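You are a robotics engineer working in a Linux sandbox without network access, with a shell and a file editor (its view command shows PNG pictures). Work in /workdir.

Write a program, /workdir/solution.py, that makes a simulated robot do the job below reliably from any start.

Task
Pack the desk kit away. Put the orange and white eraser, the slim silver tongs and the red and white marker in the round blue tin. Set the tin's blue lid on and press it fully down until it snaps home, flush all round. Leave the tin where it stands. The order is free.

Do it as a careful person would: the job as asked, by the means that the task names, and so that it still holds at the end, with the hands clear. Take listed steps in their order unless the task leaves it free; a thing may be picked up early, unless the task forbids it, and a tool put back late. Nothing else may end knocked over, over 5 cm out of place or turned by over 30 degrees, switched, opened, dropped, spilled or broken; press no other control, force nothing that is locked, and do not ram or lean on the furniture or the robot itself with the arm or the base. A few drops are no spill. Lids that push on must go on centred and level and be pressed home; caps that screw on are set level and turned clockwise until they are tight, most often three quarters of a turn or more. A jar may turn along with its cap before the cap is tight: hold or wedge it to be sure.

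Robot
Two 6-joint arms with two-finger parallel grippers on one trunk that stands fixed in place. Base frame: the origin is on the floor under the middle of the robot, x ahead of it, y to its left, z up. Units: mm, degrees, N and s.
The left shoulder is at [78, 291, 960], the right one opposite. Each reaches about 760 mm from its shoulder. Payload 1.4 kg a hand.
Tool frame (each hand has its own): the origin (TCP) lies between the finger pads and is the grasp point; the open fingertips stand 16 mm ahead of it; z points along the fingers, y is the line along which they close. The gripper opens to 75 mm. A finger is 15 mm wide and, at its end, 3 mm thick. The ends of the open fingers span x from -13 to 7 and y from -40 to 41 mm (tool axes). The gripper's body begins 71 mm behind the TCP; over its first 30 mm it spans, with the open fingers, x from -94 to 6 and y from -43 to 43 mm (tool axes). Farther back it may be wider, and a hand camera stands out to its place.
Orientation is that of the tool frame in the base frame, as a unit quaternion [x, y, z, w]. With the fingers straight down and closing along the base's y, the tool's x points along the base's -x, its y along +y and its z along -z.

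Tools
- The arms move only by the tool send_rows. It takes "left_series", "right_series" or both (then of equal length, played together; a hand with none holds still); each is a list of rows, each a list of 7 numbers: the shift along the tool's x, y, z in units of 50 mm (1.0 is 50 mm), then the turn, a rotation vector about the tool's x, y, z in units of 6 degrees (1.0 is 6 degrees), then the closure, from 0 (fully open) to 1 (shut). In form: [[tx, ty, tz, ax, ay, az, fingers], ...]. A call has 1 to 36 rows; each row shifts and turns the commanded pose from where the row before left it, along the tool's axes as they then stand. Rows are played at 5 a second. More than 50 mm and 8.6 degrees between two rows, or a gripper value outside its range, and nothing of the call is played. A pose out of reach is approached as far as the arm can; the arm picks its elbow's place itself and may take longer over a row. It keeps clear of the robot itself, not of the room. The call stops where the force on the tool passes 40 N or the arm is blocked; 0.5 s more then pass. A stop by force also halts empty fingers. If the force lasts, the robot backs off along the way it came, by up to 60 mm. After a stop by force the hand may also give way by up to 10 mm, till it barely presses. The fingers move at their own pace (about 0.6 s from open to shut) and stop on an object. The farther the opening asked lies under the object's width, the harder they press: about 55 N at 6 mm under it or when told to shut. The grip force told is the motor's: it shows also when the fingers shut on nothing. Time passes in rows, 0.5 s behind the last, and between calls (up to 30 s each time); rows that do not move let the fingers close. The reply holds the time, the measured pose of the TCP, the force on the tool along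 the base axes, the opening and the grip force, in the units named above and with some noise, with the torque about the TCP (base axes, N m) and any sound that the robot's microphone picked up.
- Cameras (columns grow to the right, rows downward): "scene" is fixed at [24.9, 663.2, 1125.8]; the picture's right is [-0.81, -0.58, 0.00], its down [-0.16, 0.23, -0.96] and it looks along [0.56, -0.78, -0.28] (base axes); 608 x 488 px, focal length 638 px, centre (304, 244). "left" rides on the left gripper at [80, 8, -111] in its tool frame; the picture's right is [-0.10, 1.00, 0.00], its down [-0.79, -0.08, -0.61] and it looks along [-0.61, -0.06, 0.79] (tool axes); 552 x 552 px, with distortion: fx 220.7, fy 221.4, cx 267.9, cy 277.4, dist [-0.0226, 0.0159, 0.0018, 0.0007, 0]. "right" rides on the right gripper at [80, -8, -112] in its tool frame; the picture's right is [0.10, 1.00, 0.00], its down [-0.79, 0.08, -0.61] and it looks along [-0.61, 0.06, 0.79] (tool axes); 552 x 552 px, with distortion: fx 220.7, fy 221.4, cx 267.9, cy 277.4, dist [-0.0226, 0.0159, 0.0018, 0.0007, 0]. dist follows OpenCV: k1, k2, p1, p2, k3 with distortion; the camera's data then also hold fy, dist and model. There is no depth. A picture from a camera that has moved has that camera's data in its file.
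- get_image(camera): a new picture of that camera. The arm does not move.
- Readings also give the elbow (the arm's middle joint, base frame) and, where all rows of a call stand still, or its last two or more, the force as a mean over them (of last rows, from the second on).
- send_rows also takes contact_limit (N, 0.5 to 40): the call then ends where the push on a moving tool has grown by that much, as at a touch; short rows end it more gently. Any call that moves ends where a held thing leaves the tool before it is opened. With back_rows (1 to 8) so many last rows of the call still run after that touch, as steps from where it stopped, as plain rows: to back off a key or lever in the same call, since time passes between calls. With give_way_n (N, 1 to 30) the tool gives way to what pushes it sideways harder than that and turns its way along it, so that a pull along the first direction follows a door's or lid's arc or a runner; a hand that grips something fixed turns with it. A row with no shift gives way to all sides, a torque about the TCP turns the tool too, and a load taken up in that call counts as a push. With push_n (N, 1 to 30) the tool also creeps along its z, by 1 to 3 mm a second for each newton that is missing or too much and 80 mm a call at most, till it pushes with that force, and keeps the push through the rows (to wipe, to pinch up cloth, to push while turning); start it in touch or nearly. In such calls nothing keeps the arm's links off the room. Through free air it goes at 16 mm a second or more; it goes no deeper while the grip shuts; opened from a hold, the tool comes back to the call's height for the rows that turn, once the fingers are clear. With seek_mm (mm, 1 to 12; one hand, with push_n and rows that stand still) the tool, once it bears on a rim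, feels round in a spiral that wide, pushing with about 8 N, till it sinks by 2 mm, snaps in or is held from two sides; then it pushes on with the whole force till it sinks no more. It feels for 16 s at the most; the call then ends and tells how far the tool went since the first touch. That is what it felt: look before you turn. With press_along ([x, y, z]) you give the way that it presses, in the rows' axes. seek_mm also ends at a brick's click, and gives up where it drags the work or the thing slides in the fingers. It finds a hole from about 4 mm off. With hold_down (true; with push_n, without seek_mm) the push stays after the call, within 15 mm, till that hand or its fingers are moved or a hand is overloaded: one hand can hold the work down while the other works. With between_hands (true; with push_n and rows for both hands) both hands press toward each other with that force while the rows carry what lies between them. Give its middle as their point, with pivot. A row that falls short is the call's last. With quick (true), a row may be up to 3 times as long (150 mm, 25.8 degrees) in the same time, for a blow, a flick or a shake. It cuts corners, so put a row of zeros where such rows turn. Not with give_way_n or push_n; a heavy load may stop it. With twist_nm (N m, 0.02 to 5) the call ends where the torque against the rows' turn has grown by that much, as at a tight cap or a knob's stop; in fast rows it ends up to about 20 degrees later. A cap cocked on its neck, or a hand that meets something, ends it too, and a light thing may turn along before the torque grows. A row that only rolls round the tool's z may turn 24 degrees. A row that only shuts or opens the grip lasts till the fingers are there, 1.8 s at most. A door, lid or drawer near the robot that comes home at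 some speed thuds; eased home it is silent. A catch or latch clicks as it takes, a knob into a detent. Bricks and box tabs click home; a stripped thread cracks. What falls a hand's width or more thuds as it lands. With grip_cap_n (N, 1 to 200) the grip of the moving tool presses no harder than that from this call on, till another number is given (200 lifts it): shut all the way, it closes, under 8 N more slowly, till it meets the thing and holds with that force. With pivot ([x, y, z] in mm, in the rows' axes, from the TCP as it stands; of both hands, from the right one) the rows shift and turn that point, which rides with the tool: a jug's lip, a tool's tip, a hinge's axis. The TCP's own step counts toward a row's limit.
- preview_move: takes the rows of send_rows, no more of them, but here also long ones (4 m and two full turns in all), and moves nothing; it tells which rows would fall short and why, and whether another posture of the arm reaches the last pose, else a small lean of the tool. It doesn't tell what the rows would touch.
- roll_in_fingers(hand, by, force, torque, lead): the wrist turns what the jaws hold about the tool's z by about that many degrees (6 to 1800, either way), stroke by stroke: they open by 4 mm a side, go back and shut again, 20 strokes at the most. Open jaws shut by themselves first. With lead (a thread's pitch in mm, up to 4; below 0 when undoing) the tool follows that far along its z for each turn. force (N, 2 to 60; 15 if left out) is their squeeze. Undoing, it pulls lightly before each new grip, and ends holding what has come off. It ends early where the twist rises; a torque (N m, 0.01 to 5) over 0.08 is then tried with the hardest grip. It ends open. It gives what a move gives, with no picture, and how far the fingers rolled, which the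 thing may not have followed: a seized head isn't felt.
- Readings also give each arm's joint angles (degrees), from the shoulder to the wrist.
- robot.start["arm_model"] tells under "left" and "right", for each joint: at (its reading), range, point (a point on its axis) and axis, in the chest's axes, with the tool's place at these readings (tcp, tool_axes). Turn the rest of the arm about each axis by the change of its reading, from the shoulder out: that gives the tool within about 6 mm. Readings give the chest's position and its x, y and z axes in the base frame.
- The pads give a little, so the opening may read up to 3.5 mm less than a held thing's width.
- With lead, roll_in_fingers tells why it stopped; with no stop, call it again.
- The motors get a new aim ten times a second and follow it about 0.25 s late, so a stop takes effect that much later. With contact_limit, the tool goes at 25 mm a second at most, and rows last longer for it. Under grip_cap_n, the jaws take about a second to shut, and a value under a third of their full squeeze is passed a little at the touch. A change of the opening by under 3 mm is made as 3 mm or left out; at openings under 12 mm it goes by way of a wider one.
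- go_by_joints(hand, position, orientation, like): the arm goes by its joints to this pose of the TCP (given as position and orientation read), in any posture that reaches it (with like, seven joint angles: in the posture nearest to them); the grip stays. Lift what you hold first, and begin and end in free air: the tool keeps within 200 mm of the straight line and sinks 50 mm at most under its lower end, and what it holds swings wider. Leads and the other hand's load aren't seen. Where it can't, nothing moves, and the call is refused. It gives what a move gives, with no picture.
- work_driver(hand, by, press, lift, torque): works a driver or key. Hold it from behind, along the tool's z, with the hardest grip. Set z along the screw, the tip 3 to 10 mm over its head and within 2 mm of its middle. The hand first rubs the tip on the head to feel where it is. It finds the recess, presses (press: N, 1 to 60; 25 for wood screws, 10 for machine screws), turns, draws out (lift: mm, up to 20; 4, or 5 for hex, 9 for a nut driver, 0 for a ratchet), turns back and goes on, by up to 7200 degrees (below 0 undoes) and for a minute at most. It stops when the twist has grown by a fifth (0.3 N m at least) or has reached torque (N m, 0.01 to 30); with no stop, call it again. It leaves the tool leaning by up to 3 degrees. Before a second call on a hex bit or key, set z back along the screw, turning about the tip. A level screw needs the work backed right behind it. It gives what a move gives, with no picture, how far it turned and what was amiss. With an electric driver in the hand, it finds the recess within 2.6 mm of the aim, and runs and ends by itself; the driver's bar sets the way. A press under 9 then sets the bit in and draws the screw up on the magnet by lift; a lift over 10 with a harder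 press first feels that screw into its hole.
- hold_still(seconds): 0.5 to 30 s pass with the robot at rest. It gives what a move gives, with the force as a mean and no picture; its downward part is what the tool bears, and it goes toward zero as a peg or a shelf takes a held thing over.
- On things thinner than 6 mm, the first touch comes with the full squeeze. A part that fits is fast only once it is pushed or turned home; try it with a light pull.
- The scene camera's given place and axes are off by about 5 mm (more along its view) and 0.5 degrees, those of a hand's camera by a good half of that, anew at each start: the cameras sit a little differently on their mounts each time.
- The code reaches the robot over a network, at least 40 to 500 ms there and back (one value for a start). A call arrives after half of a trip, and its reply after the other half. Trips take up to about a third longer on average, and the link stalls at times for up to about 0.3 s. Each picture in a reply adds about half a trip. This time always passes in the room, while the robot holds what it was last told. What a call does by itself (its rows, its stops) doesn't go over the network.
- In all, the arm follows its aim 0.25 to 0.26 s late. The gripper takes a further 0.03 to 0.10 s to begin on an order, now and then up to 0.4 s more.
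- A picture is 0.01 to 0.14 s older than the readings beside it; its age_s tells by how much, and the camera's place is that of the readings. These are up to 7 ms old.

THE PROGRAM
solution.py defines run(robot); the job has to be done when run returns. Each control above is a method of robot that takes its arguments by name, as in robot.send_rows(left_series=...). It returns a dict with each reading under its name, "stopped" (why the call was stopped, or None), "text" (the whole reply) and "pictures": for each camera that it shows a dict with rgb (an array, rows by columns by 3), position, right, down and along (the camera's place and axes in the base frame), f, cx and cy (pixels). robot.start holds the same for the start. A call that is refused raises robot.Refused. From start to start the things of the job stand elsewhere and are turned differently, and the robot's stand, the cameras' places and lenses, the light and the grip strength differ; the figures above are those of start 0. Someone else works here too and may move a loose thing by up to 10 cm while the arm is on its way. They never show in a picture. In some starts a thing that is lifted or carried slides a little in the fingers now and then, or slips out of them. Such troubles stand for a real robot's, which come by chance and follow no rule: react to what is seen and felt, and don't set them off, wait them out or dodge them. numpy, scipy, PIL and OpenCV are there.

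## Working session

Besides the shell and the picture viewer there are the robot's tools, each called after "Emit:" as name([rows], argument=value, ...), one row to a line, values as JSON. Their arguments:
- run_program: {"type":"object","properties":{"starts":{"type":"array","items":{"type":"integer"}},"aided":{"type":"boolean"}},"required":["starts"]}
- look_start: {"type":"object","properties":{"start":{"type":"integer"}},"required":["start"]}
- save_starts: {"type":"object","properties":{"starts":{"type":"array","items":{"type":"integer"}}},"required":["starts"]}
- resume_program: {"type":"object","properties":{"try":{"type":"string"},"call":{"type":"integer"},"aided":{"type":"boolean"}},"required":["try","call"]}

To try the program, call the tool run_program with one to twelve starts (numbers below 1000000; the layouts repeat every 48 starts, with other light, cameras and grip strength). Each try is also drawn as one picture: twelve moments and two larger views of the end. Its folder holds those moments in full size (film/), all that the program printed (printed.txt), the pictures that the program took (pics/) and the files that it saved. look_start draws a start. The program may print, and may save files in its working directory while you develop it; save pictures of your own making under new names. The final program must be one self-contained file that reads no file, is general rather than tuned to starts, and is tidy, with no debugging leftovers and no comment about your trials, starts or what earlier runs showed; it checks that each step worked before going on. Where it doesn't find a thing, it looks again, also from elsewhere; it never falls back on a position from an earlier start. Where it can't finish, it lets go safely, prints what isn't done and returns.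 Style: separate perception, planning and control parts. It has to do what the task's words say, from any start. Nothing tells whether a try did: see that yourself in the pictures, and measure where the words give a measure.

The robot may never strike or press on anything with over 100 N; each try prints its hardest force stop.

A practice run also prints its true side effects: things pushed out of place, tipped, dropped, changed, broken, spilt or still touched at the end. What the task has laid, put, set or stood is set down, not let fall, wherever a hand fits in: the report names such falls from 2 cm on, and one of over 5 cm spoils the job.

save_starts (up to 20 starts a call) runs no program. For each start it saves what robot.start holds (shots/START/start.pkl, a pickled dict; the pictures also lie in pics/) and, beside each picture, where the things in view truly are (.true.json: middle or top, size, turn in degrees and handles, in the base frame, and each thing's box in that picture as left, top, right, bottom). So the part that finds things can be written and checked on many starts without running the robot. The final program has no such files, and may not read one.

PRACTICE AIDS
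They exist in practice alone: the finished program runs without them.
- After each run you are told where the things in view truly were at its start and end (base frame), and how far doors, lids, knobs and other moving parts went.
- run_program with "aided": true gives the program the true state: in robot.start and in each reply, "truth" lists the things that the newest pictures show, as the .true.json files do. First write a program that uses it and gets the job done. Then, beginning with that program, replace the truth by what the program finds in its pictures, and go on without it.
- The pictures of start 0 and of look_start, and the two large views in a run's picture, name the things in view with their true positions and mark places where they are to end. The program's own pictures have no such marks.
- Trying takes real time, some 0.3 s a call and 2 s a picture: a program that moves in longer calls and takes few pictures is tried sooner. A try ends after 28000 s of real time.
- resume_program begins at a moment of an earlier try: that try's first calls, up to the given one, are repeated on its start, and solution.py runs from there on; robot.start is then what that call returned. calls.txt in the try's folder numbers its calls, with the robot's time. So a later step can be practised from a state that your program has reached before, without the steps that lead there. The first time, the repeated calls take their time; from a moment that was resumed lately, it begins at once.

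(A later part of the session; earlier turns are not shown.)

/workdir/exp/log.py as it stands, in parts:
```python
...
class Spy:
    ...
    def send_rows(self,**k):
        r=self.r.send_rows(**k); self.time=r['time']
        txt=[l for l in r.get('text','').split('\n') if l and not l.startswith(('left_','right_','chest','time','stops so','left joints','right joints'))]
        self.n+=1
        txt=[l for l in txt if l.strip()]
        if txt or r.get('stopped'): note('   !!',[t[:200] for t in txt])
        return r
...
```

View /workdir/pics/ends045.png

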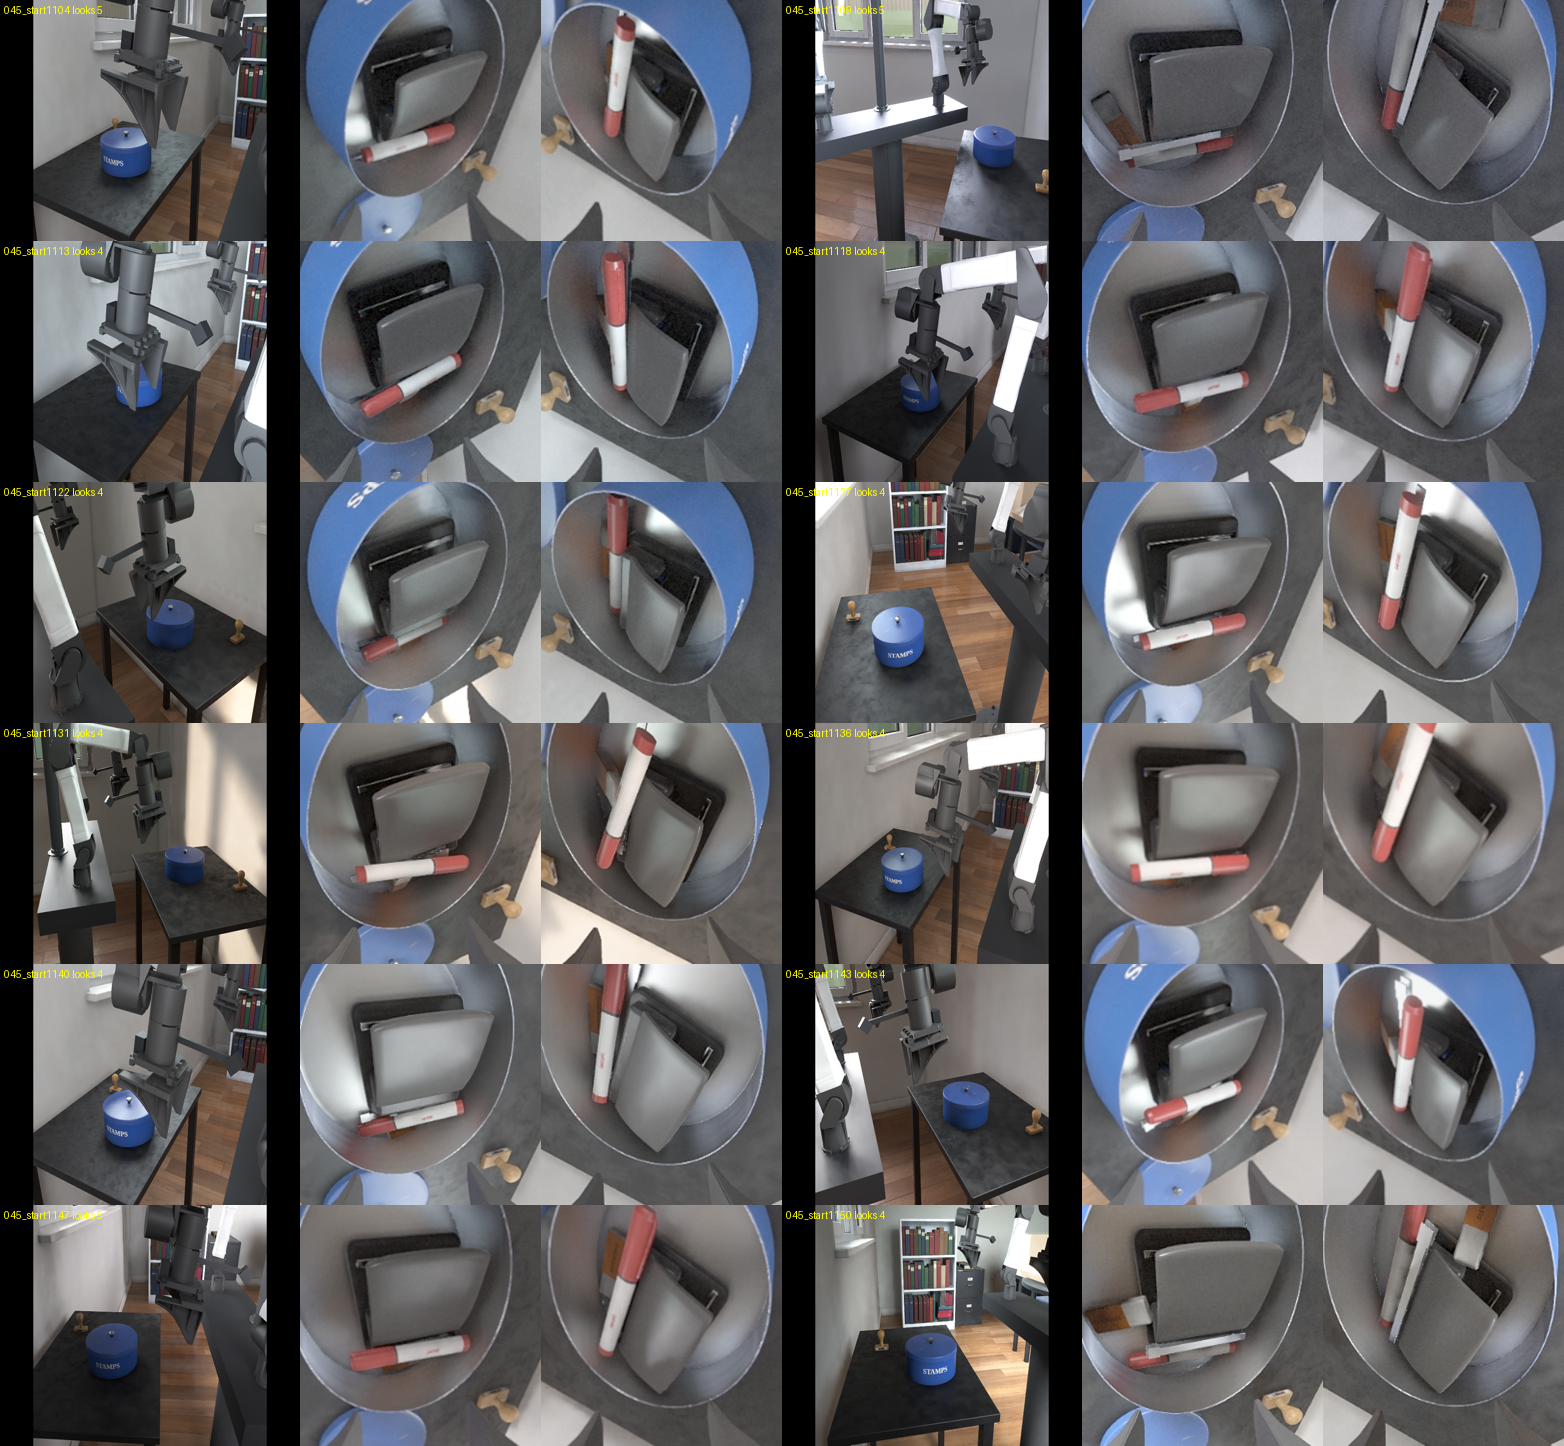

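Emit:
run_program(starts=[1153,1154,1155,1156,1158,1159,1160,1162,1163,1164,1165,1167])

```text
start 1153: the program ran to its end; ended at 416 s after 210 calls; force stops 0; side effects: none; picture: runs/051_start1153/film.png
truly, at the start (base frame, mm): eraser middle [436.0, -134.0, 731.0], turned -95.0 degrees; stamp tin middle [570.0, -87.0, 767.0], turned 180.0 degrees; stamp tongs middle [433.0, 49.0, 726.0], turned -16.0 degrees; marker pen middle [628.0, 227.0, 734.0], turned -8.0 degrees; lid middle [520.0, -327.0, 742.0], turned 180.0 degrees; stamp tongs leg middle [430.0, 39.0, 731.0], turned to -0.0 degrees (shut 0.0, open 4.0); hole punch lever middle [590.0, -77.0, 787.0], turned to -0.0 degrees (shut 0.0, open 16.0); hole punch middle [590.0, -87.0, 748.0], turned 180.0 degrees
truly, at the end (base frame, mm): eraser middle [568.0, -153.0, 754.0], turned 90.0 degrees; stamp tin middle [570.0, -87.0, 767.0], turned 180.0 degrees; stamp tongs middle [561.0, -121.0, 768.0], turned 88.0 degrees; marker pen middle [573.0, -126.0, 783.0], turned -6.0 degrees; lid middle [570.0, -87.0, 813.0], turned -153.0 degrees; stamp tongs leg middle [572.0, -122.0, 773.0], turned to 0.6 degrees (shut 0.0, open 4.0)
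truly, parts that move: stamp tongs leg turns from 0 (shut) to 4 (open) degrees: -0 at the start, -0 to 1.3 on the way, 0.6 at the end; hole punch lever turns from 0 (shut) to 16 (open) degrees: -0 at the start, -0 to -0 on the way, -0 at the end
Done: the three things are in the tin and its lid is home.

start 1154: the program ran to its end; ended at 420 s after 211 calls; force stops 0; side effects: none; picture: runs/051_start1154/film.png
truly, at the start (base frame, mm): eraser middle [428.0, -22.0, 731.0], turned 123.0 degrees; stamp tin middle [570.0, 25.0, 767.0], turned 180.0 degrees; stamp tongs middle [474.0, 175.0, 726.0], turned 69.0 degrees; marker pen middle [652.0, 208.0, 734.0], turned 8.0 degrees; lid middle [520.0, -215.0, 742.0], turned -180.0 degrees; stamp tongs leg middle [484.0, 171.0, 731.0], turned to -0.0 degrees (shut 0.0, open 4.0); hole punch lever middle [590.0, 35.0, 787.0], turned to -0.0 degrees (shut 0.0, open 16.0); hole punch middle [590.0, 25.0, 748.0], turned 180.0 degrees
truly, at the end (base frame, mm): stamp tin middle [570.0, 25.0, 767.0], turned 180.0 degrees; lid middle [570.0, 25.0, 813.0], turned -159.0 degrees
truly, parts that move: stamp tongs leg turns from 0 (shut) to 4 (open) degrees: -0 at the start, -0 to 4 on the way, 0.4 at the end; hole punch lever turns from 0 (shut) to 16 (open) degrees: -0 at the start, -0 to -0 on the way, -0 at the end
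Done: the three things are in the tin and its lid is home.

start 1155: the program ran to its end; ended at 438 s after 202 calls; force stops 1, the hardest at 40 N; side effects: none; picture: runs/051_start1155/film.png
truly, at the start (base frame, mm): eraser middle [471.0, -76.0, 731.0], turned 83.0 degrees; stamp tin middle [620.0, -90.0, 767.0], turned 180.0 degrees; stamp tongs middle [601.0, 61.0, 726.0], turned -111.0 degrees; marker pen middle [645.0, 186.0, 734.0], turned -47.0 degrees; lid middle [570.0, -330.0, 742.0], turned 180.0 degrees; stamp tongs leg middle [591.0, 64.0, 731.0], turned to -0.0 degrees (shut 0.0, open 4.0); hole punch lever middle [640.0, -80.0, 787.0], turned to -0.0 degrees (shut 0.0, open 16.0); hole punch middle [640.0, -90.0, 748.0], turned 180.0 degrees
truly, at the end (base frame, mm): eraser middle [557.0, -94.0, 748.0], turned -167.0 degrees; stamp tin middle [620.0, -90.0, 767.0], turned 180.0 degrees; stamp tongs middle [606.0, -133.0, 768.0], turned -100.0 degrees; marker pen middle [617.0, -131.0, 781.0], turned -3.0 degrees; lid middle [620.0, -90.0, 814.0], turned -155.0 degrees; stamp tongs leg middle [596.0, -132.0, 773.0], turned to 0.3 degrees (shut 0.0, open 4.0)
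truly, parts that move: stamp tongs leg turns from 0 (shut) to 4 (open) degrees: -0 at the start, -0 to 3.1 on the way, 0.3 at the end; hole punch lever turns from 0 (shut) to 16 (open) degrees: -0 at the start, -0 to -0 on the way, -0 at the end
Done: the three things are in the tin and its lid is home.

start 1156: the program ran to its end; ended at 445 s after 214 calls; force stops 0; side effects: none; picture: runs/051_start1156/film.png
truly, at the start (base frame, mm): eraser middle [423.0, -54.0, 731.0], turned -41.0 degrees; stamp tin middle [570.0, 15.0, 767.0], turned 180.0 degrees; stamp tongs middle [490.0, 180.0, 726.0], turned 43.0 degrees; marker pen middle [675.0, 179.0, 734.0], turned -157.0 degrees; lid middle [520.0, -225.0, 742.0], turned -180.0 degrees; stamp tongs leg middle [497.0, 172.0, 731.0], turned to -0.0 degrees (shut 0.0, open 4.0); hole punch lever middle [590.0, 25.0, 787.0], turned to -0.0 degrees (shut 0.0, open 16.0); hole punch middle [590.0, 15.0, 748.0], turned 180.0 degrees
truly, at the end (base frame, mm): stamp tin middle [570.0, 15.0, 767.0], turned -180.0 degrees; lid middle [570.0, 15.0, 813.0], turned -158.0 degrees
truly, parts that move: stamp tongs leg turns from 0 (shut) to 4 (open) degrees: -0 at the start, -0 to 4 on the way, 0.2 at the end; hole punch lever turns from 0 (shut) to 16 (open) degrees: -0 at the start, -0 to -0 on the way, -0 at the end
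Done: the three things are in the tin and its lid is home.

start 1158: the program ran to its end; ended at 392 s after 210 calls; force stops 0; side effects: none; picture: runs/051_start1158/film.png
truly, at the start (base frame, mm): eraser middle [420.0, 37.0, 731.0], turned -140.0 degrees; stamp tin middle [532.0, -62.0, 767.0], turned 135.0 degrees; stamp tongs middle [627.0, 53.0, 726.0], turned 64.0 degrees; marker pen middle [642.0, 110.0, 734.0], turned 131.0 degrees; lid middle [327.0, -197.0, 742.0], turned 135.0 degrees; hole punch lever middle [553.0, -69.0, 787.0], turned to -0.0 degrees (shut 0.0, open 16.0); hole punch middle [546.0, -76.0, 748.0], turned 135.0 degrees; rubber stamp middle [532.0, -345.0, 764.0], turned 135.0 degrees; stamp tongs leg middle [636.0, 49.0, 731.0], turned to -0.0 degrees (shut 0.0, open 4.0)
truly, at the end (base frame, mm): eraser middle [489.0, -112.0, 735.0], turned 135.0 degrees; stamp tin middle [532.0, -62.0, 767.0], turned 135.0 degrees; stamp tongs middle [508.0, -89.0, 768.0], turned 46.0 degrees; marker pen middle [493.0, -104.0, 752.0], turned 137.0 degrees; lid middle [532.0, -62.0, 813.0], turned 132.0 degrees; rubber stamp middle [532.0, -345.0, 764.0], turned 135.0 degrees; stamp tongs leg middle [515.0, -96.0, 773.0], turned to -0.0 degrees (shut 0.0, open 4.0); hole punch lever middle [554.0, -69.0, 787.0], turned to -0.0 degrees (shut 0.0, open 16.0); hole punch middle [547.0, -76.0, 748.0], turned 135.0 degrees
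truly, parts that move: hole punch lever turns from 0 (shut) to 16 (open) degrees: -0 at the start, -0 to -0 on the way, -0 at the end; stamp tongs leg turns from 0 (shut) to 4 (open) degrees: -0 at the start, -0 to 4 on the way, -0 at the end
Done: the three things are in the tin and its lid is home.

start 1159: the program ran to its end; ended at 446 s after 202 calls; force stops 0; side effects: none; picture: runs/051_start1159/film.png
truly, at the start (base frame, mm): eraser middle [485.0, -76.0, 731.0], turned -92.0 degrees; stamp tin middle [620.0, -74.0, 767.0], turned 180.0 degrees; stamp tongs middle [512.0, 116.0, 726.0], turned -158.0 degrees; marker pen middle [638.0, 186.0, 734.0], turned -169.0 degrees; lid middle [570.0, -314.0, 742.0], turned 180.0 degrees; stamp tongs leg middle [508.0, 125.0, 731.0], turned to -0.0 degrees (shut 0.0, open 4.0); hole punch lever middle [640.0, -64.0, 787.0], turned to -0.0 degrees (shut 0.0, open 16.0); hole punch middle [640.0, -74.0, 748.0], turned 180.0 degrees
truly, at the end (base frame, mm): stamp tin middle [620.0, -74.0, 767.0], turned 180.0 degrees; stamp tongs middle [612.0, -121.0, 769.0], turned -100.0 degrees; marker pen middle [613.0, -108.0, 779.0], turned 172.0 degrees; lid middle [620.0, -74.0, 814.0], turned -156.0 degrees
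truly, parts that move: stamp tongs leg turns from 0 (shut) to 4 (open) degrees: -0 at the start, -0 to 3.8 on the way, 0.4 at the end; hole punch lever turns from 0 (shut) to 16 (open) degrees: -0 at the start, -0 to -0 on the way, -0 at the end
Done: the three things are in the tin and its lid is home.

start 1160: the program ran to its end; ended at 430 s after 213 calls; force stops 0; side effects: none; picture: runs/051_start1160/film.png
truly, at the start (base frame, mm): eraser middle [437.0, -114.0, 731.0], turned 66.0 degrees; stamp tin middle [570.0, -82.0, 767.0], turned 180.0 degrees; stamp tongs middle [482.0, 176.0, 726.0], turned -83.0 degrees; marker pen middle [570.0, 218.0, 734.0], turned 85.0 degrees; lid middle [520.0, -322.0, 742.0], turned 180.0 degrees; stamp tongs leg middle [472.0, 174.0, 731.0], turned to -0.0 degrees (shut 0.0, open 4.0); hole punch lever middle [590.0, -72.0, 787.0], turned to -0.0 degrees (shut 0.0, open 16.0); hole punch middle [590.0, -82.0, 748.0], turned 180.0 degrees
truly, at the end (base frame, mm): eraser middle [568.0, -155.0, 735.0], turned -9.0 degrees; stamp tin middle [570.0, -82.0, 767.0], turned 180.0 degrees; stamp tongs middle [564.0, -125.0, 768.0], turned -105.0 degrees; marker pen middle [567.0, -125.0, 781.0], turned 0.0 degrees; lid middle [570.0, -82.0, 814.0], turned -153.0 degrees; stamp tongs leg middle [554.0, -122.0, 773.0], turned to 0.4 degrees (shut 0.0, open 4.0)
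truly, parts that move: stamp tongs leg turns from 0 (shut) to 4 (open) degrees: -0 at the start, -0 to 2.8 on the way, 0.4 at the end; hole punch lever turns from 0 (shut) to 16 (open) degrees: -0 at the start, -0 to -0 on the way, -0 at the end
Done: the three things are in the tin and its lid is home.

start 1162: the program ran to its end; ended at 465 s after 244 calls; force stops 0; side effects: none; picture: runs/051_start1162/film.png
truly, at the start (base frame, mm): eraser middle [415.0, -111.0, 731.0], turned -108.0 degrees; stamp tin middle [605.0, 50.0, 767.0], turned 180.0 degrees; stamp tongs middle [448.0, 213.0, 726.0], turned 77.0 degrees; marker pen middle [668.0, 286.0, 734.0], turned 174.0 degrees; lid middle [555.0, -190.0, 742.0], turned -180.0 degrees; stamp tongs leg middle [458.0, 211.0, 731.0], turned to -0.0 degrees (shut 0.0, open 4.0); hole punch lever middle [625.0, 60.0, 787.0], turned to -0.0 degrees (shut 0.0, open 16.0); hole punch middle [625.0, 50.0, 748.0], turned 180.0 degrees
truly, at the end (base frame, mm): stamp tin middle [605.0, 50.0, 767.0], turned -180.0 degrees; lid middle [605.0, 50.0, 813.0], turned -160.0 degrees
truly, parts that move: stamp tongs leg turns from 0 (shut) to 4 (open) degrees: -0 at the start, -0 to 4 on the way, 0.3 at the end; hole punch lever turns from 0 (shut) to 16 (open) degrees: -0 at the start, -0 to -0 on the way, -0 at the end
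tongs: it slipped out of the fingers
Done: the three things are in the tin and its lid is home.

start 1163: the program ran to its end; ended at 507 s after 228 calls; force stops 1, the hardest at 40 N; side effects: none; picture: runs/051_start1163/film.png
truly, at the start (base frame, mm): eraser middle [428.0, 105.0, 731.0], turned 107.0 degrees; stamp tin middle [570.0, 68.0, 767.0], turned 180.0 degrees; stamp tongs middle [502.0, 238.0, 726.0], turned -155.0 degrees; marker pen middle [693.0, 260.0, 734.0], turned 11.0 degrees; lid middle [520.0, -172.0, 742.0], turned 180.0 degrees; stamp tongs leg middle [498.0, 247.0, 731.0], turned to -0.0 degrees (shut 0.0, open 4.0); hole punch lever middle [590.0, 78.0, 787.0], turned to -0.0 degrees (shut 0.0, open 16.0); hole punch middle [590.0, 68.0, 748.0], turned 180.0 degrees
truly, at the end (base frame, mm): stamp tin middle [570.0, 68.0, 767.0], turned -180.0 degrees; lid middle [570.0, 68.0, 814.0], turned -159.0 degrees
truly, parts that move: stamp tongs leg turns from 0 (shut) to 4 (open) degrees: -0 at the start, -0 to 3.3 on the way, 0.5 at the end; hole punch lever turns from 0 (shut) to 16 (open) degrees: -0 at the start, -0 to -0 on the way, -0 at the end
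Done: the three things are in the tin and its lid is home.

start 1164: the program ran to its end; ended at 411 s after 203 calls; force stops 0; side effects: none; picture: runs/051_start1164/film.png
truly, at the start (base frame, mm): eraser middle [426.0, 2.0, 731.0], turned 174.0 degrees; stamp tin middle [570.0, 67.0, 767.0], turned 180.0 degrees; stamp tongs middle [412.0, 174.0, 726.0], turned -9.0 degrees; marker pen middle [562.0, 280.0, 734.0], turned -173.0 degrees; lid middle [520.0, -173.0, 742.0], turned 180.0 degrees; stamp tongs leg middle [410.0, 164.0, 731.0], turned to -0.0 degrees (shut 0.0, open 4.0); hole punch lever middle [590.0, 77.0, 787.0], turned to -0.0 degrees (shut 0.0, open 16.0); hole punch middle [590.0, 67.0, 748.0], turned 180.0 degrees
truly, at the end (base frame, mm): stamp tin middle [570.0, 67.0, 767.0], turned -180.0 degrees; lid middle [570.0, 67.0, 814.0], turned -159.0 degrees
truly, parts that move: stamp tongs leg turns from 0 (shut) to 4 (open) degrees: -0 at the start, -0 to 3.1 on the way, -0 at the end; hole punch lever turns from 0 (shut) to 16 (open) degrees: -0 at the start, -0 to -0 on the way, -0 at the end
Done: the three things are in the tin and its lid is home.

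start 1165: the program ran to its end; ended at 448 s after 213 calls; force stops 0; side effects: none; picture: runs/051_start1165/film.png
truly, at the start (base frame, mm): eraser middle [434.0, 45.0, 731.0], turned -104.0 degrees; stamp tin middle [570.0, 68.0, 767.0], turned 180.0 degrees; stamp tongs middle [439.0, 170.0, 726.0], turned -14.0 degrees; marker pen middle [606.0, 227.0, 734.0], turned 16.0 degrees; lid middle [520.0, -172.0, 742.0], turned -180.0 degrees; stamp tongs leg middle [437.0, 160.0, 731.0], turned to -0.0 degrees (shut 0.0, open 4.0); hole punch lever middle [590.0, 78.0, 787.0], turned to -0.0 degrees (shut 0.0, open 16.0); hole punch middle [590.0, 68.0, 748.0], turned 180.0 degrees
truly, at the end (base frame, mm): stamp tin middle [570.0, 68.0, 767.0], turned -180.0 degrees; lid middle [570.0, 68.0, 814.0], turned -159.0 degrees
truly, parts that move: stamp tongs leg turns from 0 (shut) to 4 (open) degrees: -0 at the start, -0 to 4 on the way, -0 at the end; hole punch lever turns from 0 (shut) to 16 (open) degrees: -0 at the start, -0 to -0 on the way, -0 at the end
Done: the three things are in the tin and its lid is home.

start 1167: the program ran to its end; ended at 381 s after 206 calls; force stops 0; side effects: none; picture: runs/051_start1167/film.png
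truly, at the start (base frame, mm): eraser middle [432.0, -91.0, 731.0], turned -104.0 degrees; stamp tin middle [570.0, -34.0, 767.0], turned 180.0 degrees; stamp tongs middle [428.0, 87.0, 726.0], turned 153.0 degrees; marker pen middle [567.0, 221.0, 734.0], turned 54.0 degrees; lid middle [520.0, -274.0, 742.0], turned 180.0 degrees; stamp tongs leg middle [433.0, 96.0, 731.0], turned to -0.0 degrees (shut 0.0, open 4.0); hole punch lever middle [590.0, -24.0, 787.0], turned to -0.0 degrees (shut 0.0, open 16.0); hole punch middle [590.0, -34.0, 748.0], turned 180.0 degrees
truly, at the end (base frame, mm): eraser middle [572.0, -110.0, 735.0], turned -1.0 degrees; stamp tin middle [570.0, -34.0, 767.0], turned 180.0 degrees; stamp tongs middle [575.0, -91.0, 734.0], turned 179.0 degrees; marker pen middle [570.0, -92.0, 752.0], turned 0.0 degrees; lid middle [570.0, -34.0, 814.0], turned -155.0 degrees
truly, parts that move: stamp tongs leg turns from 0 (shut) to 4 (open) degrees: -0 at the start, -0 to 3.7 on the way, -0 at the end; hole punch lever turns from 0 (shut) to 16 (open) degrees: -0 at the start, -0 to -0 on the way, -0 at the end
Done: the three things are in the tin and its lid is home.
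```

```bash
cd /workdir; for s in 1155 1163; do python3 - $s <<'E'
import sys
L=[l.split() for l in open(f'runs/051_start{sys.argv[1]}/calls.txt')]
t=[float(l[1]) for l in L]
print(' '.join(f"{l[0]}:{'IMG' if l[3]=='get_image' else ''}{b-a:.1f}" for l,a,b in zip(L[74:],t[73:],t[74:])));print()
E
done; grep -h "passed its limit" runs/0[34]*/log.txt | cut -c1-150 | head -20; grep -l "passed its limit" runs/0[234]*/log.txt
```

```text
75:IMG0.2 76:31.7 77:1.0 78:1.6 79:4.3 80:1.0 81:IMG0.3 82:2.3 83:2.3 84:1.2 85:1.0 86:1.5 87:2.2 88:8.0 89:1.1 90:2.8 91:2.2 92:1.6 93:1.6 94:1.4 95:1.1 96:3.5 97:2.1 98:4.3 99:1.1 100:5.3 101:1.1 102:IMG0.5 103:4.0 104:1.0 105:IMG0.4 106:9.7 107:2.9 108:0.9 109:IMG0.4 110:3.2 111:1.0 112:2.7 113:1.6 114:1.0 115:1.5 116:2.4 117:5.9 118:1.0 119:2.1 120:2.2 121:1.6 122:1.6 123:1.6 124:1.6 125:1.0 126:3.7 127:1.9 128:3.4 129:1.0 130:IMG0.3 131:4.0 132:1.1 133:IMG0.3 134:13.0 135:3.2 136:1.1 137:IMG0.3 138:2.6 139:1.0 140:2.1 141:1.6 142:1.0 143:1.5 144:2.4 145:6.0 146:1.0 147:2.2 148:1.0 149:2.0 150:1.7 151:1.5 152:1.6 153:1.0 154:3.6 155:1.6 156:3.2 157:1.0 158:IMG0.3 159:4.1 160:1.1 161:IMG0.4 162:8.0 163:1.1 164:1.6 165:4.1 166:0.9 167:IMG0.3 168:3.0 169:2.0 170:1.6 171:1.0 172:2.2 173:3.5 174:1.0 175:1.2 176:2.1 177:1.2 178:1.2 179:1.2 180:1.2 181:1.0 182:1.3 183:1.5 184:1.2 185:1.1 186:1.3 187:1.5 188:1.2 189:1.5 190:1.7 191:2.3 192:1.8 193:1.0 194:IMG0.2 195:2.0 196:1.0 197:IMG0.3 198:2.0 199:1.0 200:IMG0.2 201:8.2 202:1.1

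75:IMG0.4 76:31.0 77:3.4 78:1.1 79:IMG0.4 80:2.5 81:1.1 82:2.3 83:1.4 84:1.3 85:1.6 86:2.3 87:7.1 88:1.2 89:2.9 90:1.3 91:2.3 92:1.7 93:2.6 94:1.7 95:1.1 96:3.3 97:1.8 98:3.1 99:1.1 100:IMG0.4 101:4.9 102:1.1 103:IMG0.4 104:10.1 105:4.2 106:1.1 107:IMG0.4 108:4.1 109:2.7 110:1.7 111:1.1 112:1.1 113:2.5 114:5.9 115:1.1 116:2.0 117:1.1 118:1.2 119:2.5 120:1.5 121:1.7 122:1.7 123:1.7 124:1.2 125:3.5 126:1.9 127:3.2 128:1.2 129:IMG0.4 130:4.9 131:1.1 132:IMG0.3 133:8.4 134:3.1 135:1.1 136:IMG0.4 137:4.0 138:1.2 139:IMG0.3 140:2.6 141:1.1 142:IMG0.5 143:6.6 144:2.6 145:1.1 146:IMG0.4 147:4.3 148:1.1 149:IMG0.4 150:2.6 151:1.1 152:IMG0.4 153:7.4 154:2.5 155:1.1 156:IMG0.4 157:2.8 158:1.3 159:1.1 160:2.3 161:1.7 162:1.1 163:1.6 164:2.5 165:5.4 166:1.1 167:2.1 168:1.1 169:2.2 170:1.5 171:1.7 172:1.7 173:1.9 174:1.1 175:3.3 176:2.0 177:3.1 178:1.1 179:IMG0.4 180:4.8 181:1.1 182:IMG0.4 183:6.6 184:1.1 185:1.8 186:3.9 187:1.1 188:IMG0.4 189:3.2 190:1.2 191:1.1 192:2.5 193:1.9 194:1.1 195:2.3 196:3.4 197:1.1 198:1.3 199:1.1 200:2.1 201:1.5 202:1.3 203:1.3 204:1.3 205:1.2 206:1.2 207:1.7 208:1.1 209:1.3 210:1.3 211:1.3 212:1.4 213:1.7 214:2.1 215:2.7 216:5.6 217:1.1 218:4.1 219:1.1 220:IMG0.4 221:2.2 222:1.1 223:IMG0.4 224:2.2 225:1.1 226:IMG0.4 227:9.5 228:1.1

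runs/023_start106/log.txt
runs/023_start107/log.txt
runs/026_start162/log.txt
runs/027_start162/log.txt
```

```bash
cd /workdir && cat exp/log.py; grep -nE "^\s*(note|tag|check_held|check_lying|check_inside|check_lid)\(" src/*.py | cut -c1-170; ls runs | cut -d_ -f1 | uniq -c | tail -26 | tr '\n' ' '
```

```text
import pickle, time
np.set_printoptions(precision=1, suppress=True, linewidth=200)
LOG=[]; TAG=['']; TRUTH={}; JOB=[]
def tr(r): return {t['name']:t for t in r.get('truth',[])}
class Spy:
    def __init__(self,robot): self.r=robot; self.start=robot.start; self.Refused=robot.Refused; self.last=None; self.n=0; TRUTH.update(tr(robot.start))
    def send_rows(self,**k):
        r=self.r.send_rows(**k); self.time=r['time']
        txt=[l for l in r.get('text','').split('\n') if l and not l.startswith(('left_','right_','chest','time','stops so','left joints','right joints'))]
        self.n+=1
        txt=[l for l in txt if l.strip()]
        if txt or r.get('stopped'): note('   !!',[t[:200] for t in txt])
        return r
    def get_image(self,camera):
        r=self.r.get_image(camera=camera); self.last=r; self.n+=1; TRUTH.update(tr(r)); return r
_look0=Hand.look
def _look(self):
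    v=_look0(self); r=self.robot.last
    LOG.append(dict(tag=TAG[0],side=self.side,pic=r['pictures'][self.side],q=v.q,play=v.play,mount=v.mount,opening=self.opening,truth=tr(r),known=dict(TRUTH),time=getattr(self.robot,'time',0)))
    return v
Hand.look=_look
def dump(job,robot):
    st={k:v for k,v in robot.start.items() if k!='pictures'}
    pickle.dump(dict(log=LOG,punch=job.desk.punch_yaw,start=st,rim=job.desk.rim,scene_pose=None,arms={h.side:(h.arm.errors,h.arm.mount_shift) for h in job.hands}),open('log.pkl','wb'))
NAMES={'eraser':'eraser','marker':'marker pen','tongs':'stamp tongs','lid':'lid'}
def tag(t): TAG[0]=t
OUT=open('log.txt','w',buffering=1)
def note(*a): print(f'[{getattr(JOB[0].robot,"time",0):.0f} #{JOB[0].robot.n}]',*[round(float(x),2) if isinstance(x,(float,np.floating)) else x for x in a],file=OUT)
def off(): return JOB[0].desk.rim-np.r_[TRUTH['stamp tin']['centre'][:2],810.]
LOOKS={'held','near','set','level'}
def check_held(hand,kind,holding,what):
    if what not in LOOKS: return
    tag(what+' '+(kind.name if kind else 'lid')); hand.look()
    n=NAMES[kind.name if kind else 'lid']; t=LOG[-1]['truth'].get(n); P=hand.pose@holding
    LOG[-1].update(holding=holding)
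    if not t: return note('   truth: not in view')
    c=P[:3,3]+(17*P[:3,2] if not kind else -2.5*P[:3,2] if kind is TONGS else 0); out=heading(hand.arm.azimuth(c))
    e=np.array(t['centre'])+off()-c; e=np.array([e@out,e@np.cross(UP,out),e[2]])
    tin=TRUTH['stamp tin']
    note('   truth',TAG[0],'true-model(out,left,up)',e,'tilt',t['tilt'],'model tilt',np.degrees(np.arccos(min(1,abs(P[2,2])))),'z',t['foot_top_z'],*(['rel tin',np.array(t['centre'][:2])-tin['centre'][:2],'tin moved',np.array(tin['centre'][:2])-JOB[1]] if not kind else []))
def check_lying(thing,seen):
    t=LOG[-1]['truth'].get(NAMES[thing.kind.name]); LOG[-1].update(prior=(thing.centre,thing.yaw))
    if t:
        c=np.array(t['centre'])+off(); R=thing.pose[:3,:3]
        note('   truth hover: true-prior',((c-thing.centre)@R)[:2],'true-seen',seen and ((c-seen.centre)@R)[:2])
def check_inside(desk,seen):
    note('   seen in tin',seen)
    for n in ('marker pen','eraser','stamp tongs'):
        t=TRUTH.get(n); 
        if t:
            p=(inverse(desk.punch)@np.r_[np.array(t['centre'])+off(),1])[:3]
            if norm(p[:2])<100: note('   inside',n,p,'yaw',t['yaw'],'tilt',t['tilt'],t['foot_top_z'],'(seen)' if any(n in e['truth'] for e in LOG[-2:]) else '(NOT seen)')
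def check_lid(lid):
    t=TRUTH.get('lid'); c=lid[:3,3]+17*lid[:3,2]; LOG[-1].update(lid=lid)
    if t: note('   lid seen',TAG[0],'true-seen',np.array(t['centre'])+off()-c,'tilt',t['tilt'],'seen tilt',np.degrees(np.arccos(lid[2,2])),'z',t['foot_top_z'],'rel tin',np.array(t['centre'][:2])-TRUTH['stamp tin']['centre'][:2])
src/c_things.py:257:    note('recheck', sureness, *[(round(c, 2), t.centre[:2] - thing.centre[:2], round(t.yaw - thing.yaw, 1)) for t, c in fits])
src/c_things.py:294:        note('   areas', area(test(before) > .6), area(test(now) > .6))
src/c_things.py:298:    note('   areas', area((grey > brightest + .2) | (grey < darkest - .2)))
src/c_things.py:361:    note('recheck lid', contrast, (found - lid)[:3, 3], (seen - lid)[:3, 3])
src/f_hand.py:117:        note('aim', self.side, self.aim - expected)
src/f_hand.py:165:            note('down', self.miss(goal))
src/g_job.py:88:                note('  fit', list(sightings), misfits.round(2).tolist())
src/g_job.py:103:            note('cal', hand.side, self.desk.rim, hand.arm.mount_shift)
src/g_job.py:112:            tag('cal')
src/g_job.py:114:            tag('survey')
src/g_job.py:119:            note('found', kind.name, sureness)
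src/g_job.py:125:        tag('inside none')
src/g_job.py:131:        note('tin', *[rim - self.desk.rim for rim in rims])
src/g_job.py:141:        tag('inside ' + kind.name)
src/g_job.py:144:        check_inside(self.desk, seen)
src/g_job.py:153:        tag('locate ' + kind.name)
src/g_job.py:156:        note('locate', kind.name, sureness, thing and thing.centre)
src/g_job.py:162:            tag('search ' + kind.name)
src/g_job.py:164:            note('search', kind.name, sureness, guess and guess.centre)
src/g_job.py:189:        tag('locate lid')
src/g_job.py:193:            note('locate lid', sureness, lid[:3, 3])
src/g_job.py:202:                check_lid(desk.lid)
src/g_job.py:213:            note('plan', hand.side, plans[-1][2], plans[-1][1])
src/g_job.py:233:        note('shift', cost, cost_as_it_lies, stroke, arm and np.degrees(np.arccos(-goal[2, 2])))
src/g_job.py:237:        tag('hover ' + thing.kind.name)
src/g_job.py:239:        check_lying(thing, seen)
src/g_job.py:257:                tag('hover ' + thing.kind.name)
src/g_job.py:259:                check_lying(thing, seen)
src/g_job.py:275:            note('shut', hand.opening, hand.miss(goal))
src/g_job.py:277:        note('shut', hand.opening, hand.miss(goal))
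src/g_job.py:282:        check_held(hand, kind, holding, 'held')
src/g_job.py:289:        note('release', cost, 'air', air, (inverse(desk.punch) @ goal @ holding)[:3, 3])
src/g_job.py:293:        check_held(hand, kind, holding, 'over')
src/g_job.py:298:            note('lower', depth, hand.miss(aim))
src/g_job.py:303:        check_held(hand, kind, holding, 'set')
src/g_job.py:325:            note('lid plan', hand.side, cost, np.degrees(np.arccos(-goal[2, 2])))
src/g_job.py:328:            tag('hover lid')
src/g_job.py:332:                check_lid(desk.lid)
src/g_job.py:345:            note('shut', hand.opening, hand.miss(goal))
src/g_job.py:347:        note('shut', hand.opening, hand.miss(goal))
src/g_job.py:352:        check_held(hand, None, holding, 'held')
src/g_job.py:358:        check_held(hand, None, holding, 'over')
src/g_job.py:360:        check_held(hand, None, holding, 'near')
src/g_job.py:364:            note('hook', hand.miss(pose))
src/g_job.py:365:        check_held(hand, None, holding, 'hooked')
src/g_job.py:370:            note('level', hand.miss(pose))
src/g_job.py:371:        check_held(hand, None, holding, 'level')
src/g_job.py:378:            note('press', force, hand.heard_snap, hand.miss(frame(origin=self.desk.rim)))
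src/g_job.py:426:                note('TROUBLE', name, trouble, getattr(trouble, 'place', 0) - (self.desk.rim if self.desk else 0))
     12 026       4 027      12 028       8 029       8 030      12 031       2 032       9 033       5 034      12 035      12 036      12 037      12 038       3 039       1 040       1 041       5 042      12 043      12 044      12 045       1 046       1 047       1 048       1 049       1 050      12 051 
```

```bash
cd /workdir && cat > solution.py <<'E'
def show(s,side):
    print(side,s.get('stopped'), [ (k.split('_',1)[1],s[k]) for k in s if k.startswith(side+'_') and k.split('_',1)[1] in ('position','wrist_force','mean force','opening','torque','orientation','finger_force')])
def run(robot):
    s=robot.start
    side=min(('left','right'),key=lambda d:s[d+'_position'][2])
    show(s,side)
E
```

```text
(no output)
```

Emit:
resume_program(try="051_start1155", call=84)

```text
start 1155: the program ran to its end; ended at 192 s after 0 calls; force stops 1, the hardest at 40 N; side effects: eraser is still touched; picture: runs/052_start1155/film.png
truly, at the start (base frame, mm): eraser middle [471.0, -76.0, 731.0], turned 83.0 degrees; stamp tin middle [620.0, -90.0, 767.0], turned 180.0 degrees; stamp tongs middle [601.0, 61.0, 726.0], turned -111.0 degrees; marker pen middle [645.0, 186.0, 734.0], turned -47.0 degrees; lid middle [570.0, -330.0, 742.0], turned 180.0 degrees; stamp tongs leg middle [591.0, 64.0, 731.0], turned to -0.0 degrees (shut 0.0, open 4.0); hole punch lever middle [640.0, -80.0, 787.0], turned to -0.0 degrees (shut 0.0, open 16.0); hole punch middle [640.0, -90.0, 748.0], turned 180.0 degrees
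truly, at the end (base frame, mm): eraser middle [458.0, -69.0, 731.0], turned 93.0 degrees; stamp tin middle [620.0, -90.0, 767.0], turned 180.0 degrees; stamp tongs middle [601.0, 61.0, 726.0], turned -111.0 degrees; marker pen middle [645.0, 186.0, 734.0], turned -47.0 degrees; lid middle [570.0, -330.0, 742.0], turned 180.0 degrees; hole punch middle [640.0, -90.0, 748.0], turned 180.0 degrees; hole punch lever middle [640.0, -80.0, 787.0], turned to -0.0 degrees (shut 0.0, open 16.0); stamp tongs leg middle [591.0, 64.0, 731.0], turned to -0.0 degrees (shut 0.0, open 4.0); rubber stamp middle [820.0, -290.0, 764.0], turned 180.0 degrees
truly, parts that move: stamp tongs leg turns from 0 (shut) to 4 (open) degrees: -0 at the start, -0 to -0 on the way, -0 at the end; hole punch lever turns from 0 (shut) to 16 (open) degrees: -0 at the start, -0 to -0 on the way, -0 at the end
right stopped in row 1 (right hand): the force on the tool passed its limit at 40 N (the readings are from after the stop); the commanded pose is now the measured one [('position', [455.3, -97.0, 747.1]), ('orientation', [0.656, 0.717, 0.192, -0.137]), ('wrist_force', [-0.2, -0.5, 0.2]), ('mean force', [-4.97, -1.11, 3.19]), ('torque', [0.01, 0.0, 0.07]), ('opening', 21.0), ('finger_force', 58.1)]
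```

Emit:
resume_program(try="051_start1163", call=83)

```text
start 1163: the program ran to its end; ended at 202 s after 0 calls; force stops 1, the hardest at 40 N; side effects: none; picture: runs/053_start1163/film.png
truly, at the start (base frame, mm): eraser middle [428.0, 105.0, 731.0], turned 107.0 degrees; stamp tin middle [570.0, 68.0, 767.0], turned 180.0 degrees; stamp tongs middle [502.0, 238.0, 726.0], turned -155.0 degrees; marker pen middle [693.0, 260.0, 734.0], turned 11.0 degrees; lid middle [520.0, -172.0, 742.0], turned 180.0 degrees; stamp tongs leg middle [498.0, 247.0, 731.0], turned to -0.0 degrees (shut 0.0, open 4.0); hole punch lever middle [590.0, 78.0, 787.0], turned to -0.0 degrees (shut 0.0, open 16.0); hole punch middle [590.0, 68.0, 748.0], turned 180.0 degrees
truly, at the end (base frame, mm): eraser middle [412.0, 95.0, 731.0], turned 87.0 degrees; stamp tin middle [570.0, 68.0, 767.0], turned 180.0 degrees; stamp tongs middle [502.0, 238.0, 726.0], turned -155.0 degrees; marker pen middle [693.0, 260.0, 734.0], turned 11.0 degrees; lid middle [520.0, -172.0, 742.0], turned 180.0 degrees; stamp tongs leg middle [498.0, 247.0, 731.0], turned to -0.0 degrees (shut 0.0, open 4.0); hole punch middle [590.0, 68.0, 748.0], turned 180.0 degrees; hole punch lever middle [590.0, 78.0, 787.0], turned to -0.0 degrees (shut 0.0, open 16.0); rubber stamp middle [770.0, -132.0, 764.0], turned 180.0 degrees
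truly, parts that move: stamp tongs leg turns from 0 (shut) to 4 (open) degrees: -0 at the start, -0 to -0 on the way, -0 at the end; hole punch lever turns from 0 (shut) to 16 (open) degrees: -0 at the start, -0 to -0 on the way, -0 at the end
left stopped in row 1 (left hand): the force on the tool passed its limit at 40 N (the readings are from after the stop); the commanded pose is now the measured one [('position', [412.8, 117.6, 742.5]), ('orientation', [-0.676, 0.72, -0.113, -0.105]), ('wrist_force', [0.2, 0.9, 0.2]), ('mean force', [-2.95, 0.69, 3.02]), ('torque', [-0.04, 0.07, -0.02]), ('opening', 29.2), ('finger_force', 5.3)]
```

```bash
cd /workdir && cat src/*.py | diff - final_v2.py | grep -v "^[0-9]" | grep -vE "^<\s*(note|tag|check_\w+)\(" ; sed -n 155,201p src/f_hand.py; sed -n 266,308p src/g_job.py; diff <(cat src/*.py) <(head -2039 runs/044_start572/solution.py) | head
```

```text
                return
            self._lead_for(self.q - before)
        self.droop += .5 * np.clip(self.aim - self._aim_for(self.q) - self.lead, -1, 1)

    def touch_down(self, goal, beyond):
        """Comes down gently on a pose, aiming a little beyond it, and further if the joints stick above it."""
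        self.settle(shifted(goal, 12 * UP))
        for further in (0, 5, 10):
            before = self.miss(goal)[2]
            self.straight(shifted(goal, -(beyond + further) * UP), GENTLE)
            note('down', self.miss(goal))
            if self.miss(goal)[2] > -2.5 or self.miss(goal)[2] < before + 1.2:
                break

    def drag(self, goal, force):
        """Bears down on what it touches with about this force on the way to the goal."""
        self.weight = -force
        self.straight(self.pose, 6.)
        self.straight(goal, 4.)
        self.weight = 0.

    def press(self, force):
        """Leans on what it touches with about this force, straight down."""
        self._play((self._aim_for(self.q) + force * self.arm.yielding(self.q))[None], 10.)
        self.stay(2)

    def set_opening(self, opening):
        self.closure = float(np.clip(1 - opening / FULL_OPENING, 0, 1))
        self.stay(3, grip_cap_n=200)

    def grip(self, least, most):
        """Shuts the fingers; tells whether they stopped between these openings."""
        self.set_opening(0.)
        self.stay()
        self.taken_at = self.pose
        return least < self.opening < most

    def let_go(self, opening):
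        self.load, self.weight = NOTHING, 0.
        self.set_opening(opening)
        self.stay()

    def look(self):
        camera = develop(self.robot.get_image(camera=self.side)['pictures'][self.side])
        self.q = self.arm.joints(camera.pose @ inverse(self.mount))
        blank_hand(camera, shifted(self.mount, self.arm.mount_shift), self.opening)
        return View(camera, self.arm, self.q, self.play, self.mount)
        raise Trouble('it does not lie where it was seen')

    def take(self, hand, grasp, thing):
        """Lifts a thing off the table and returns its pose in the tool's axes."""
        kind, goal = thing.kind, grasp.pose(thing)[0]
        hand.touch_down(goal, 8 if kind is TONGS else 4)
        if hand.miss(goal)[2] < -6:
            raise Trouble('the fingers did not get down to it')
        if not hand.grip(*grasp.grip_range(thing)):
            note('shut', hand.opening, hand.miss(goal))
            raise Trouble('the fingers did not close on it')
        note('shut', hand.opening, hand.miss(goal))
        holding = grasp.holding(thing)[0]
        hand.stay(grip_cap_n=CARRYING_GRIP)
        hand.load = carry(holding, kind.points)
        hand.rise(50)
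        check_held(hand, kind, holding, 'held')
        return holding

    def lay_in_tin(self, hand, kind, holding):
        """Lowers what the hand holds into the tin until it bears on something, and lets go."""
        desk = self.desk
        goal, cost, air = plan_release(hand.arm, desk, kind, holding, hand.opening)
        note('release', cost, 'air', air, (inverse(desk.punch) @ goal @ holding)[:3, 3])
        if cost > INFEASIBLE:
            raise Trouble('it cannot be laid in the tin as it is held')
        hand.travel(raised(hand.arm, goal, hand.points, desk.rim[2] + 20), desk.safe_height)
        check_held(hand, kind, holding, 'over')
        hand.settle(shifted(goal, 22 * UP))
        for depth in np.arange(-6., air + 22, 8):
            aim = shifted(goal, -depth * UP)
            hand.straight(aim, GENTLE)
            note('lower', depth, hand.miss(aim))
            if hand.miss(aim)[2] < -9:
                break
        if (hand.pose @ holding)[2, 3] > desk.rim[2]:
            raise Trouble('it did not go down into the tin')
        check_held(hand, kind, holding, 'set')
        hand.let_go(max(hand.opening, kind.size[2]) + 9)
        self.place = desk.rim
        self.lift_clear(hand)

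    def pack(self, kind):
```

```bash
cd /workdir && cat > exp/p1.py <<'E'
def show(s,side):
    print(side,str(s.get('stopped'))[:30], [s[k] for k in s if k.startswith(side+'_') and k.split('_',1)[1] in ('position','wrist_force','opening','finger_force')])
def run(robot):
    s=robot.start
    side=min(('left','right'),key=lambda d:s[d+'_position'][2])
    show(s,side)
    for cap,n in CAPS:
        show(robot.send_rows(**{side+'_series':[[0,0,0,0,0,0,1.]]*n},grip_cap_n=cap),side)
E
(echo "CAPS=[(200,3),(200,1)]"; cat exp/p1.py) > solution.py
```

```text
(no output)
```

Emit:
resume_program(try="051_start1155", call=83)

```text
start 1155: the program ran to its end; ended at 193 s after 2 calls; force stops 1, the hardest at 40 N; side effects: eraser is still touched; picture: runs/054_start1155/film.png
truly, at the start (base frame, mm): eraser middle [471.0, -76.0, 731.0], turned 83.0 degrees; stamp tin middle [620.0, -90.0, 767.0], turned 180.0 degrees; stamp tongs middle [601.0, 61.0, 726.0], turned -111.0 degrees; marker pen middle [645.0, 186.0, 734.0], turned -47.0 degrees; lid middle [570.0, -330.0, 742.0], turned 180.0 degrees; stamp tongs leg middle [591.0, 64.0, 731.0], turned to -0.0 degrees (shut 0.0, open 4.0); hole punch lever middle [640.0, -80.0, 787.0], turned to -0.0 degrees (shut 0.0, open 16.0); hole punch middle [640.0, -90.0, 748.0], turned 180.0 degrees
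truly, at the end (base frame, mm): eraser middle [458.0, -69.0, 731.0], turned 93.0 degrees; stamp tin middle [620.0, -90.0, 767.0], turned 180.0 degrees; stamp tongs middle [601.0, 61.0, 726.0], turned -111.0 degrees; marker pen middle [645.0, 186.0, 734.0], turned -47.0 degrees; lid middle [570.0, -330.0, 742.0], turned 180.0 degrees; hole punch middle [640.0, -90.0, 748.0], turned 180.0 degrees; hole punch lever middle [640.0, -80.0, 787.0], turned to -0.0 degrees (shut 0.0, open 16.0); stamp tongs leg middle [591.0, 64.0, 731.0], turned to -0.0 degrees (shut 0.0, open 4.0); rubber stamp middle [820.0, -290.0, 764.0], turned 180.0 degrees
truly, parts that move: stamp tongs leg turns from 0 (shut) to 4 (open) degrees: -0 at the start, -0 to -0 on the way, -0 at the end; hole punch lever turns from 0 (shut) to 16 (open) degrees: -0 at the start, -0 to -0 on the way, -0 at the end
right None [[463.9, -97.0, 747.1], [-2.9, -1.2, 2.6], 48.1, 0.0]
right stopped in row 1 (right hand): [[455.4, -97.2, 747.2], [1.0, -0.6, -0.5], 21.0, 57.7]
right None [[455.4, -97.2, 747.1], [-0.4, -0.3, 0.1], 21.0, 57.7]
```

Emit:
resume_program(try="051_start1163", call=82)

```text
start 1163: the program ran to its end; ended at 203 s after 2 calls; force stops 1, the hardest at 40 N; side effects: eraser is still touched; picture: runs/055_start1163/film.png
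truly, at the start (base frame, mm): eraser middle [428.0, 105.0, 731.0], turned 107.0 degrees; stamp tin middle [570.0, 68.0, 767.0], turned 180.0 degrees; stamp tongs middle [502.0, 238.0, 726.0], turned -155.0 degrees; marker pen middle [693.0, 260.0, 734.0], turned 11.0 degrees; lid middle [520.0, -172.0, 742.0], turned 180.0 degrees; stamp tongs leg middle [498.0, 247.0, 731.0], turned to -0.0 degrees (shut 0.0, open 4.0); hole punch lever middle [590.0, 78.0, 787.0], turned to -0.0 degrees (shut 0.0, open 16.0); hole punch middle [590.0, 68.0, 748.0], turned 180.0 degrees
truly, at the end (base frame, mm): eraser middle [412.0, 95.0, 731.0], turned 89.0 degrees; stamp tin middle [570.0, 68.0, 767.0], turned 180.0 degrees; stamp tongs middle [502.0, 238.0, 726.0], turned -155.0 degrees; marker pen middle [693.0, 260.0, 734.0], turned 11.0 degrees; lid middle [520.0, -172.0, 742.0], turned 180.0 degrees; stamp tongs leg middle [498.0, 247.0, 731.0], turned to -0.0 degrees (shut 0.0, open 4.0); hole punch middle [590.0, 68.0, 748.0], turned 180.0 degrees; hole punch lever middle [590.0, 78.0, 787.0], turned to -0.0 degrees (shut 0.0, open 16.0); rubber stamp middle [770.0, -132.0, 764.0], turned 180.0 degrees
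truly, parts that move: stamp tongs leg turns from 0 (shut) to 4 (open) degrees: -0 at the start, -0 to -0 on the way, -0 at the end; hole punch lever turns from 0 (shut) to 16 (open) degrees: -0 at the start, -0 to -0 on the way, -0 at the end
left None [[421.3, 118.8, 741.1], [-4.7, 2.2, 4.0], 59.9, 0.1]
left stopped in row 1 (left hand):  [[412.8, 117.9, 742.5], [-0.1, 0.4, -0.4], 29.2, 5.5]
left None [[412.1, 118.7, 742.1], [-2.0, -0.2, 0.6], 21.0, 54.5]
```

```bash
cd /workdir && (echo "CAPS=[(7,3),(200,3)]"; cat exp/p1.py) > solution.py
```

```text
(no output)
```

Emit:
resume_program(try="051_start1155", call=83)

```text
start 1155: the program ran to its end; ended at 198 s after 2 calls; force stops 1, the hardest at 40 N; side effects: none; picture: runs/056_start1155/film.png
truly, at the start (base frame, mm): eraser middle [471.0, -76.0, 731.0], turned 83.0 degrees; stamp tin middle [620.0, -90.0, 767.0], turned 180.0 degrees; stamp tongs middle [601.0, 61.0, 726.0], turned -111.0 degrees; marker pen middle [645.0, 186.0, 734.0], turned -47.0 degrees; lid middle [570.0, -330.0, 742.0], turned 180.0 degrees; stamp tongs leg middle [591.0, 64.0, 731.0], turned to -0.0 degrees (shut 0.0, open 4.0); hole punch lever middle [640.0, -80.0, 787.0], turned to -0.0 degrees (shut 0.0, open 16.0); hole punch middle [640.0, -90.0, 748.0], turned 180.0 degrees
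truly, at the end (base frame, mm): eraser middle [459.0, -71.0, 731.0], turned 91.0 degrees; stamp tin middle [620.0, -90.0, 767.0], turned 180.0 degrees; stamp tongs middle [601.0, 61.0, 726.0], turned -111.0 degrees; marker pen middle [645.0, 186.0, 734.0], turned -47.0 degrees; lid middle [570.0, -330.0, 742.0], turned 180.0 degrees; hole punch middle [640.0, -90.0, 748.0], turned 180.0 degrees; hole punch lever middle [640.0, -80.0, 787.0], turned to -0.0 degrees (shut 0.0, open 16.0); stamp tongs leg middle [591.0, 64.0, 731.0], turned to -0.0 degrees (shut 0.0, open 4.0); rubber stamp middle [820.0, -290.0, 764.0], turned 180.0 degrees
truly, parts that move: stamp tongs leg turns from 0 (shut) to 4 (open) degrees: -0 at the start, -0 to -0 on the way, -0 at the end; hole punch lever turns from 0 (shut) to 16 (open) degrees: -0 at the start, -0 to -0 on the way, -0 at the end
right None [[463.9, -97.0, 747.1], [-2.9, -1.2, 2.6], 48.1, 0.0]
right None [[463.0, -96.3, 746.1], [-1.9, -1.2, 1.3], 35.9, 6.2]
right stopped in row 2 (right hand): [[456.2, -96.8, 747.3], [-0.2, 0.5, 0.7], 21.0, 57.8]
```

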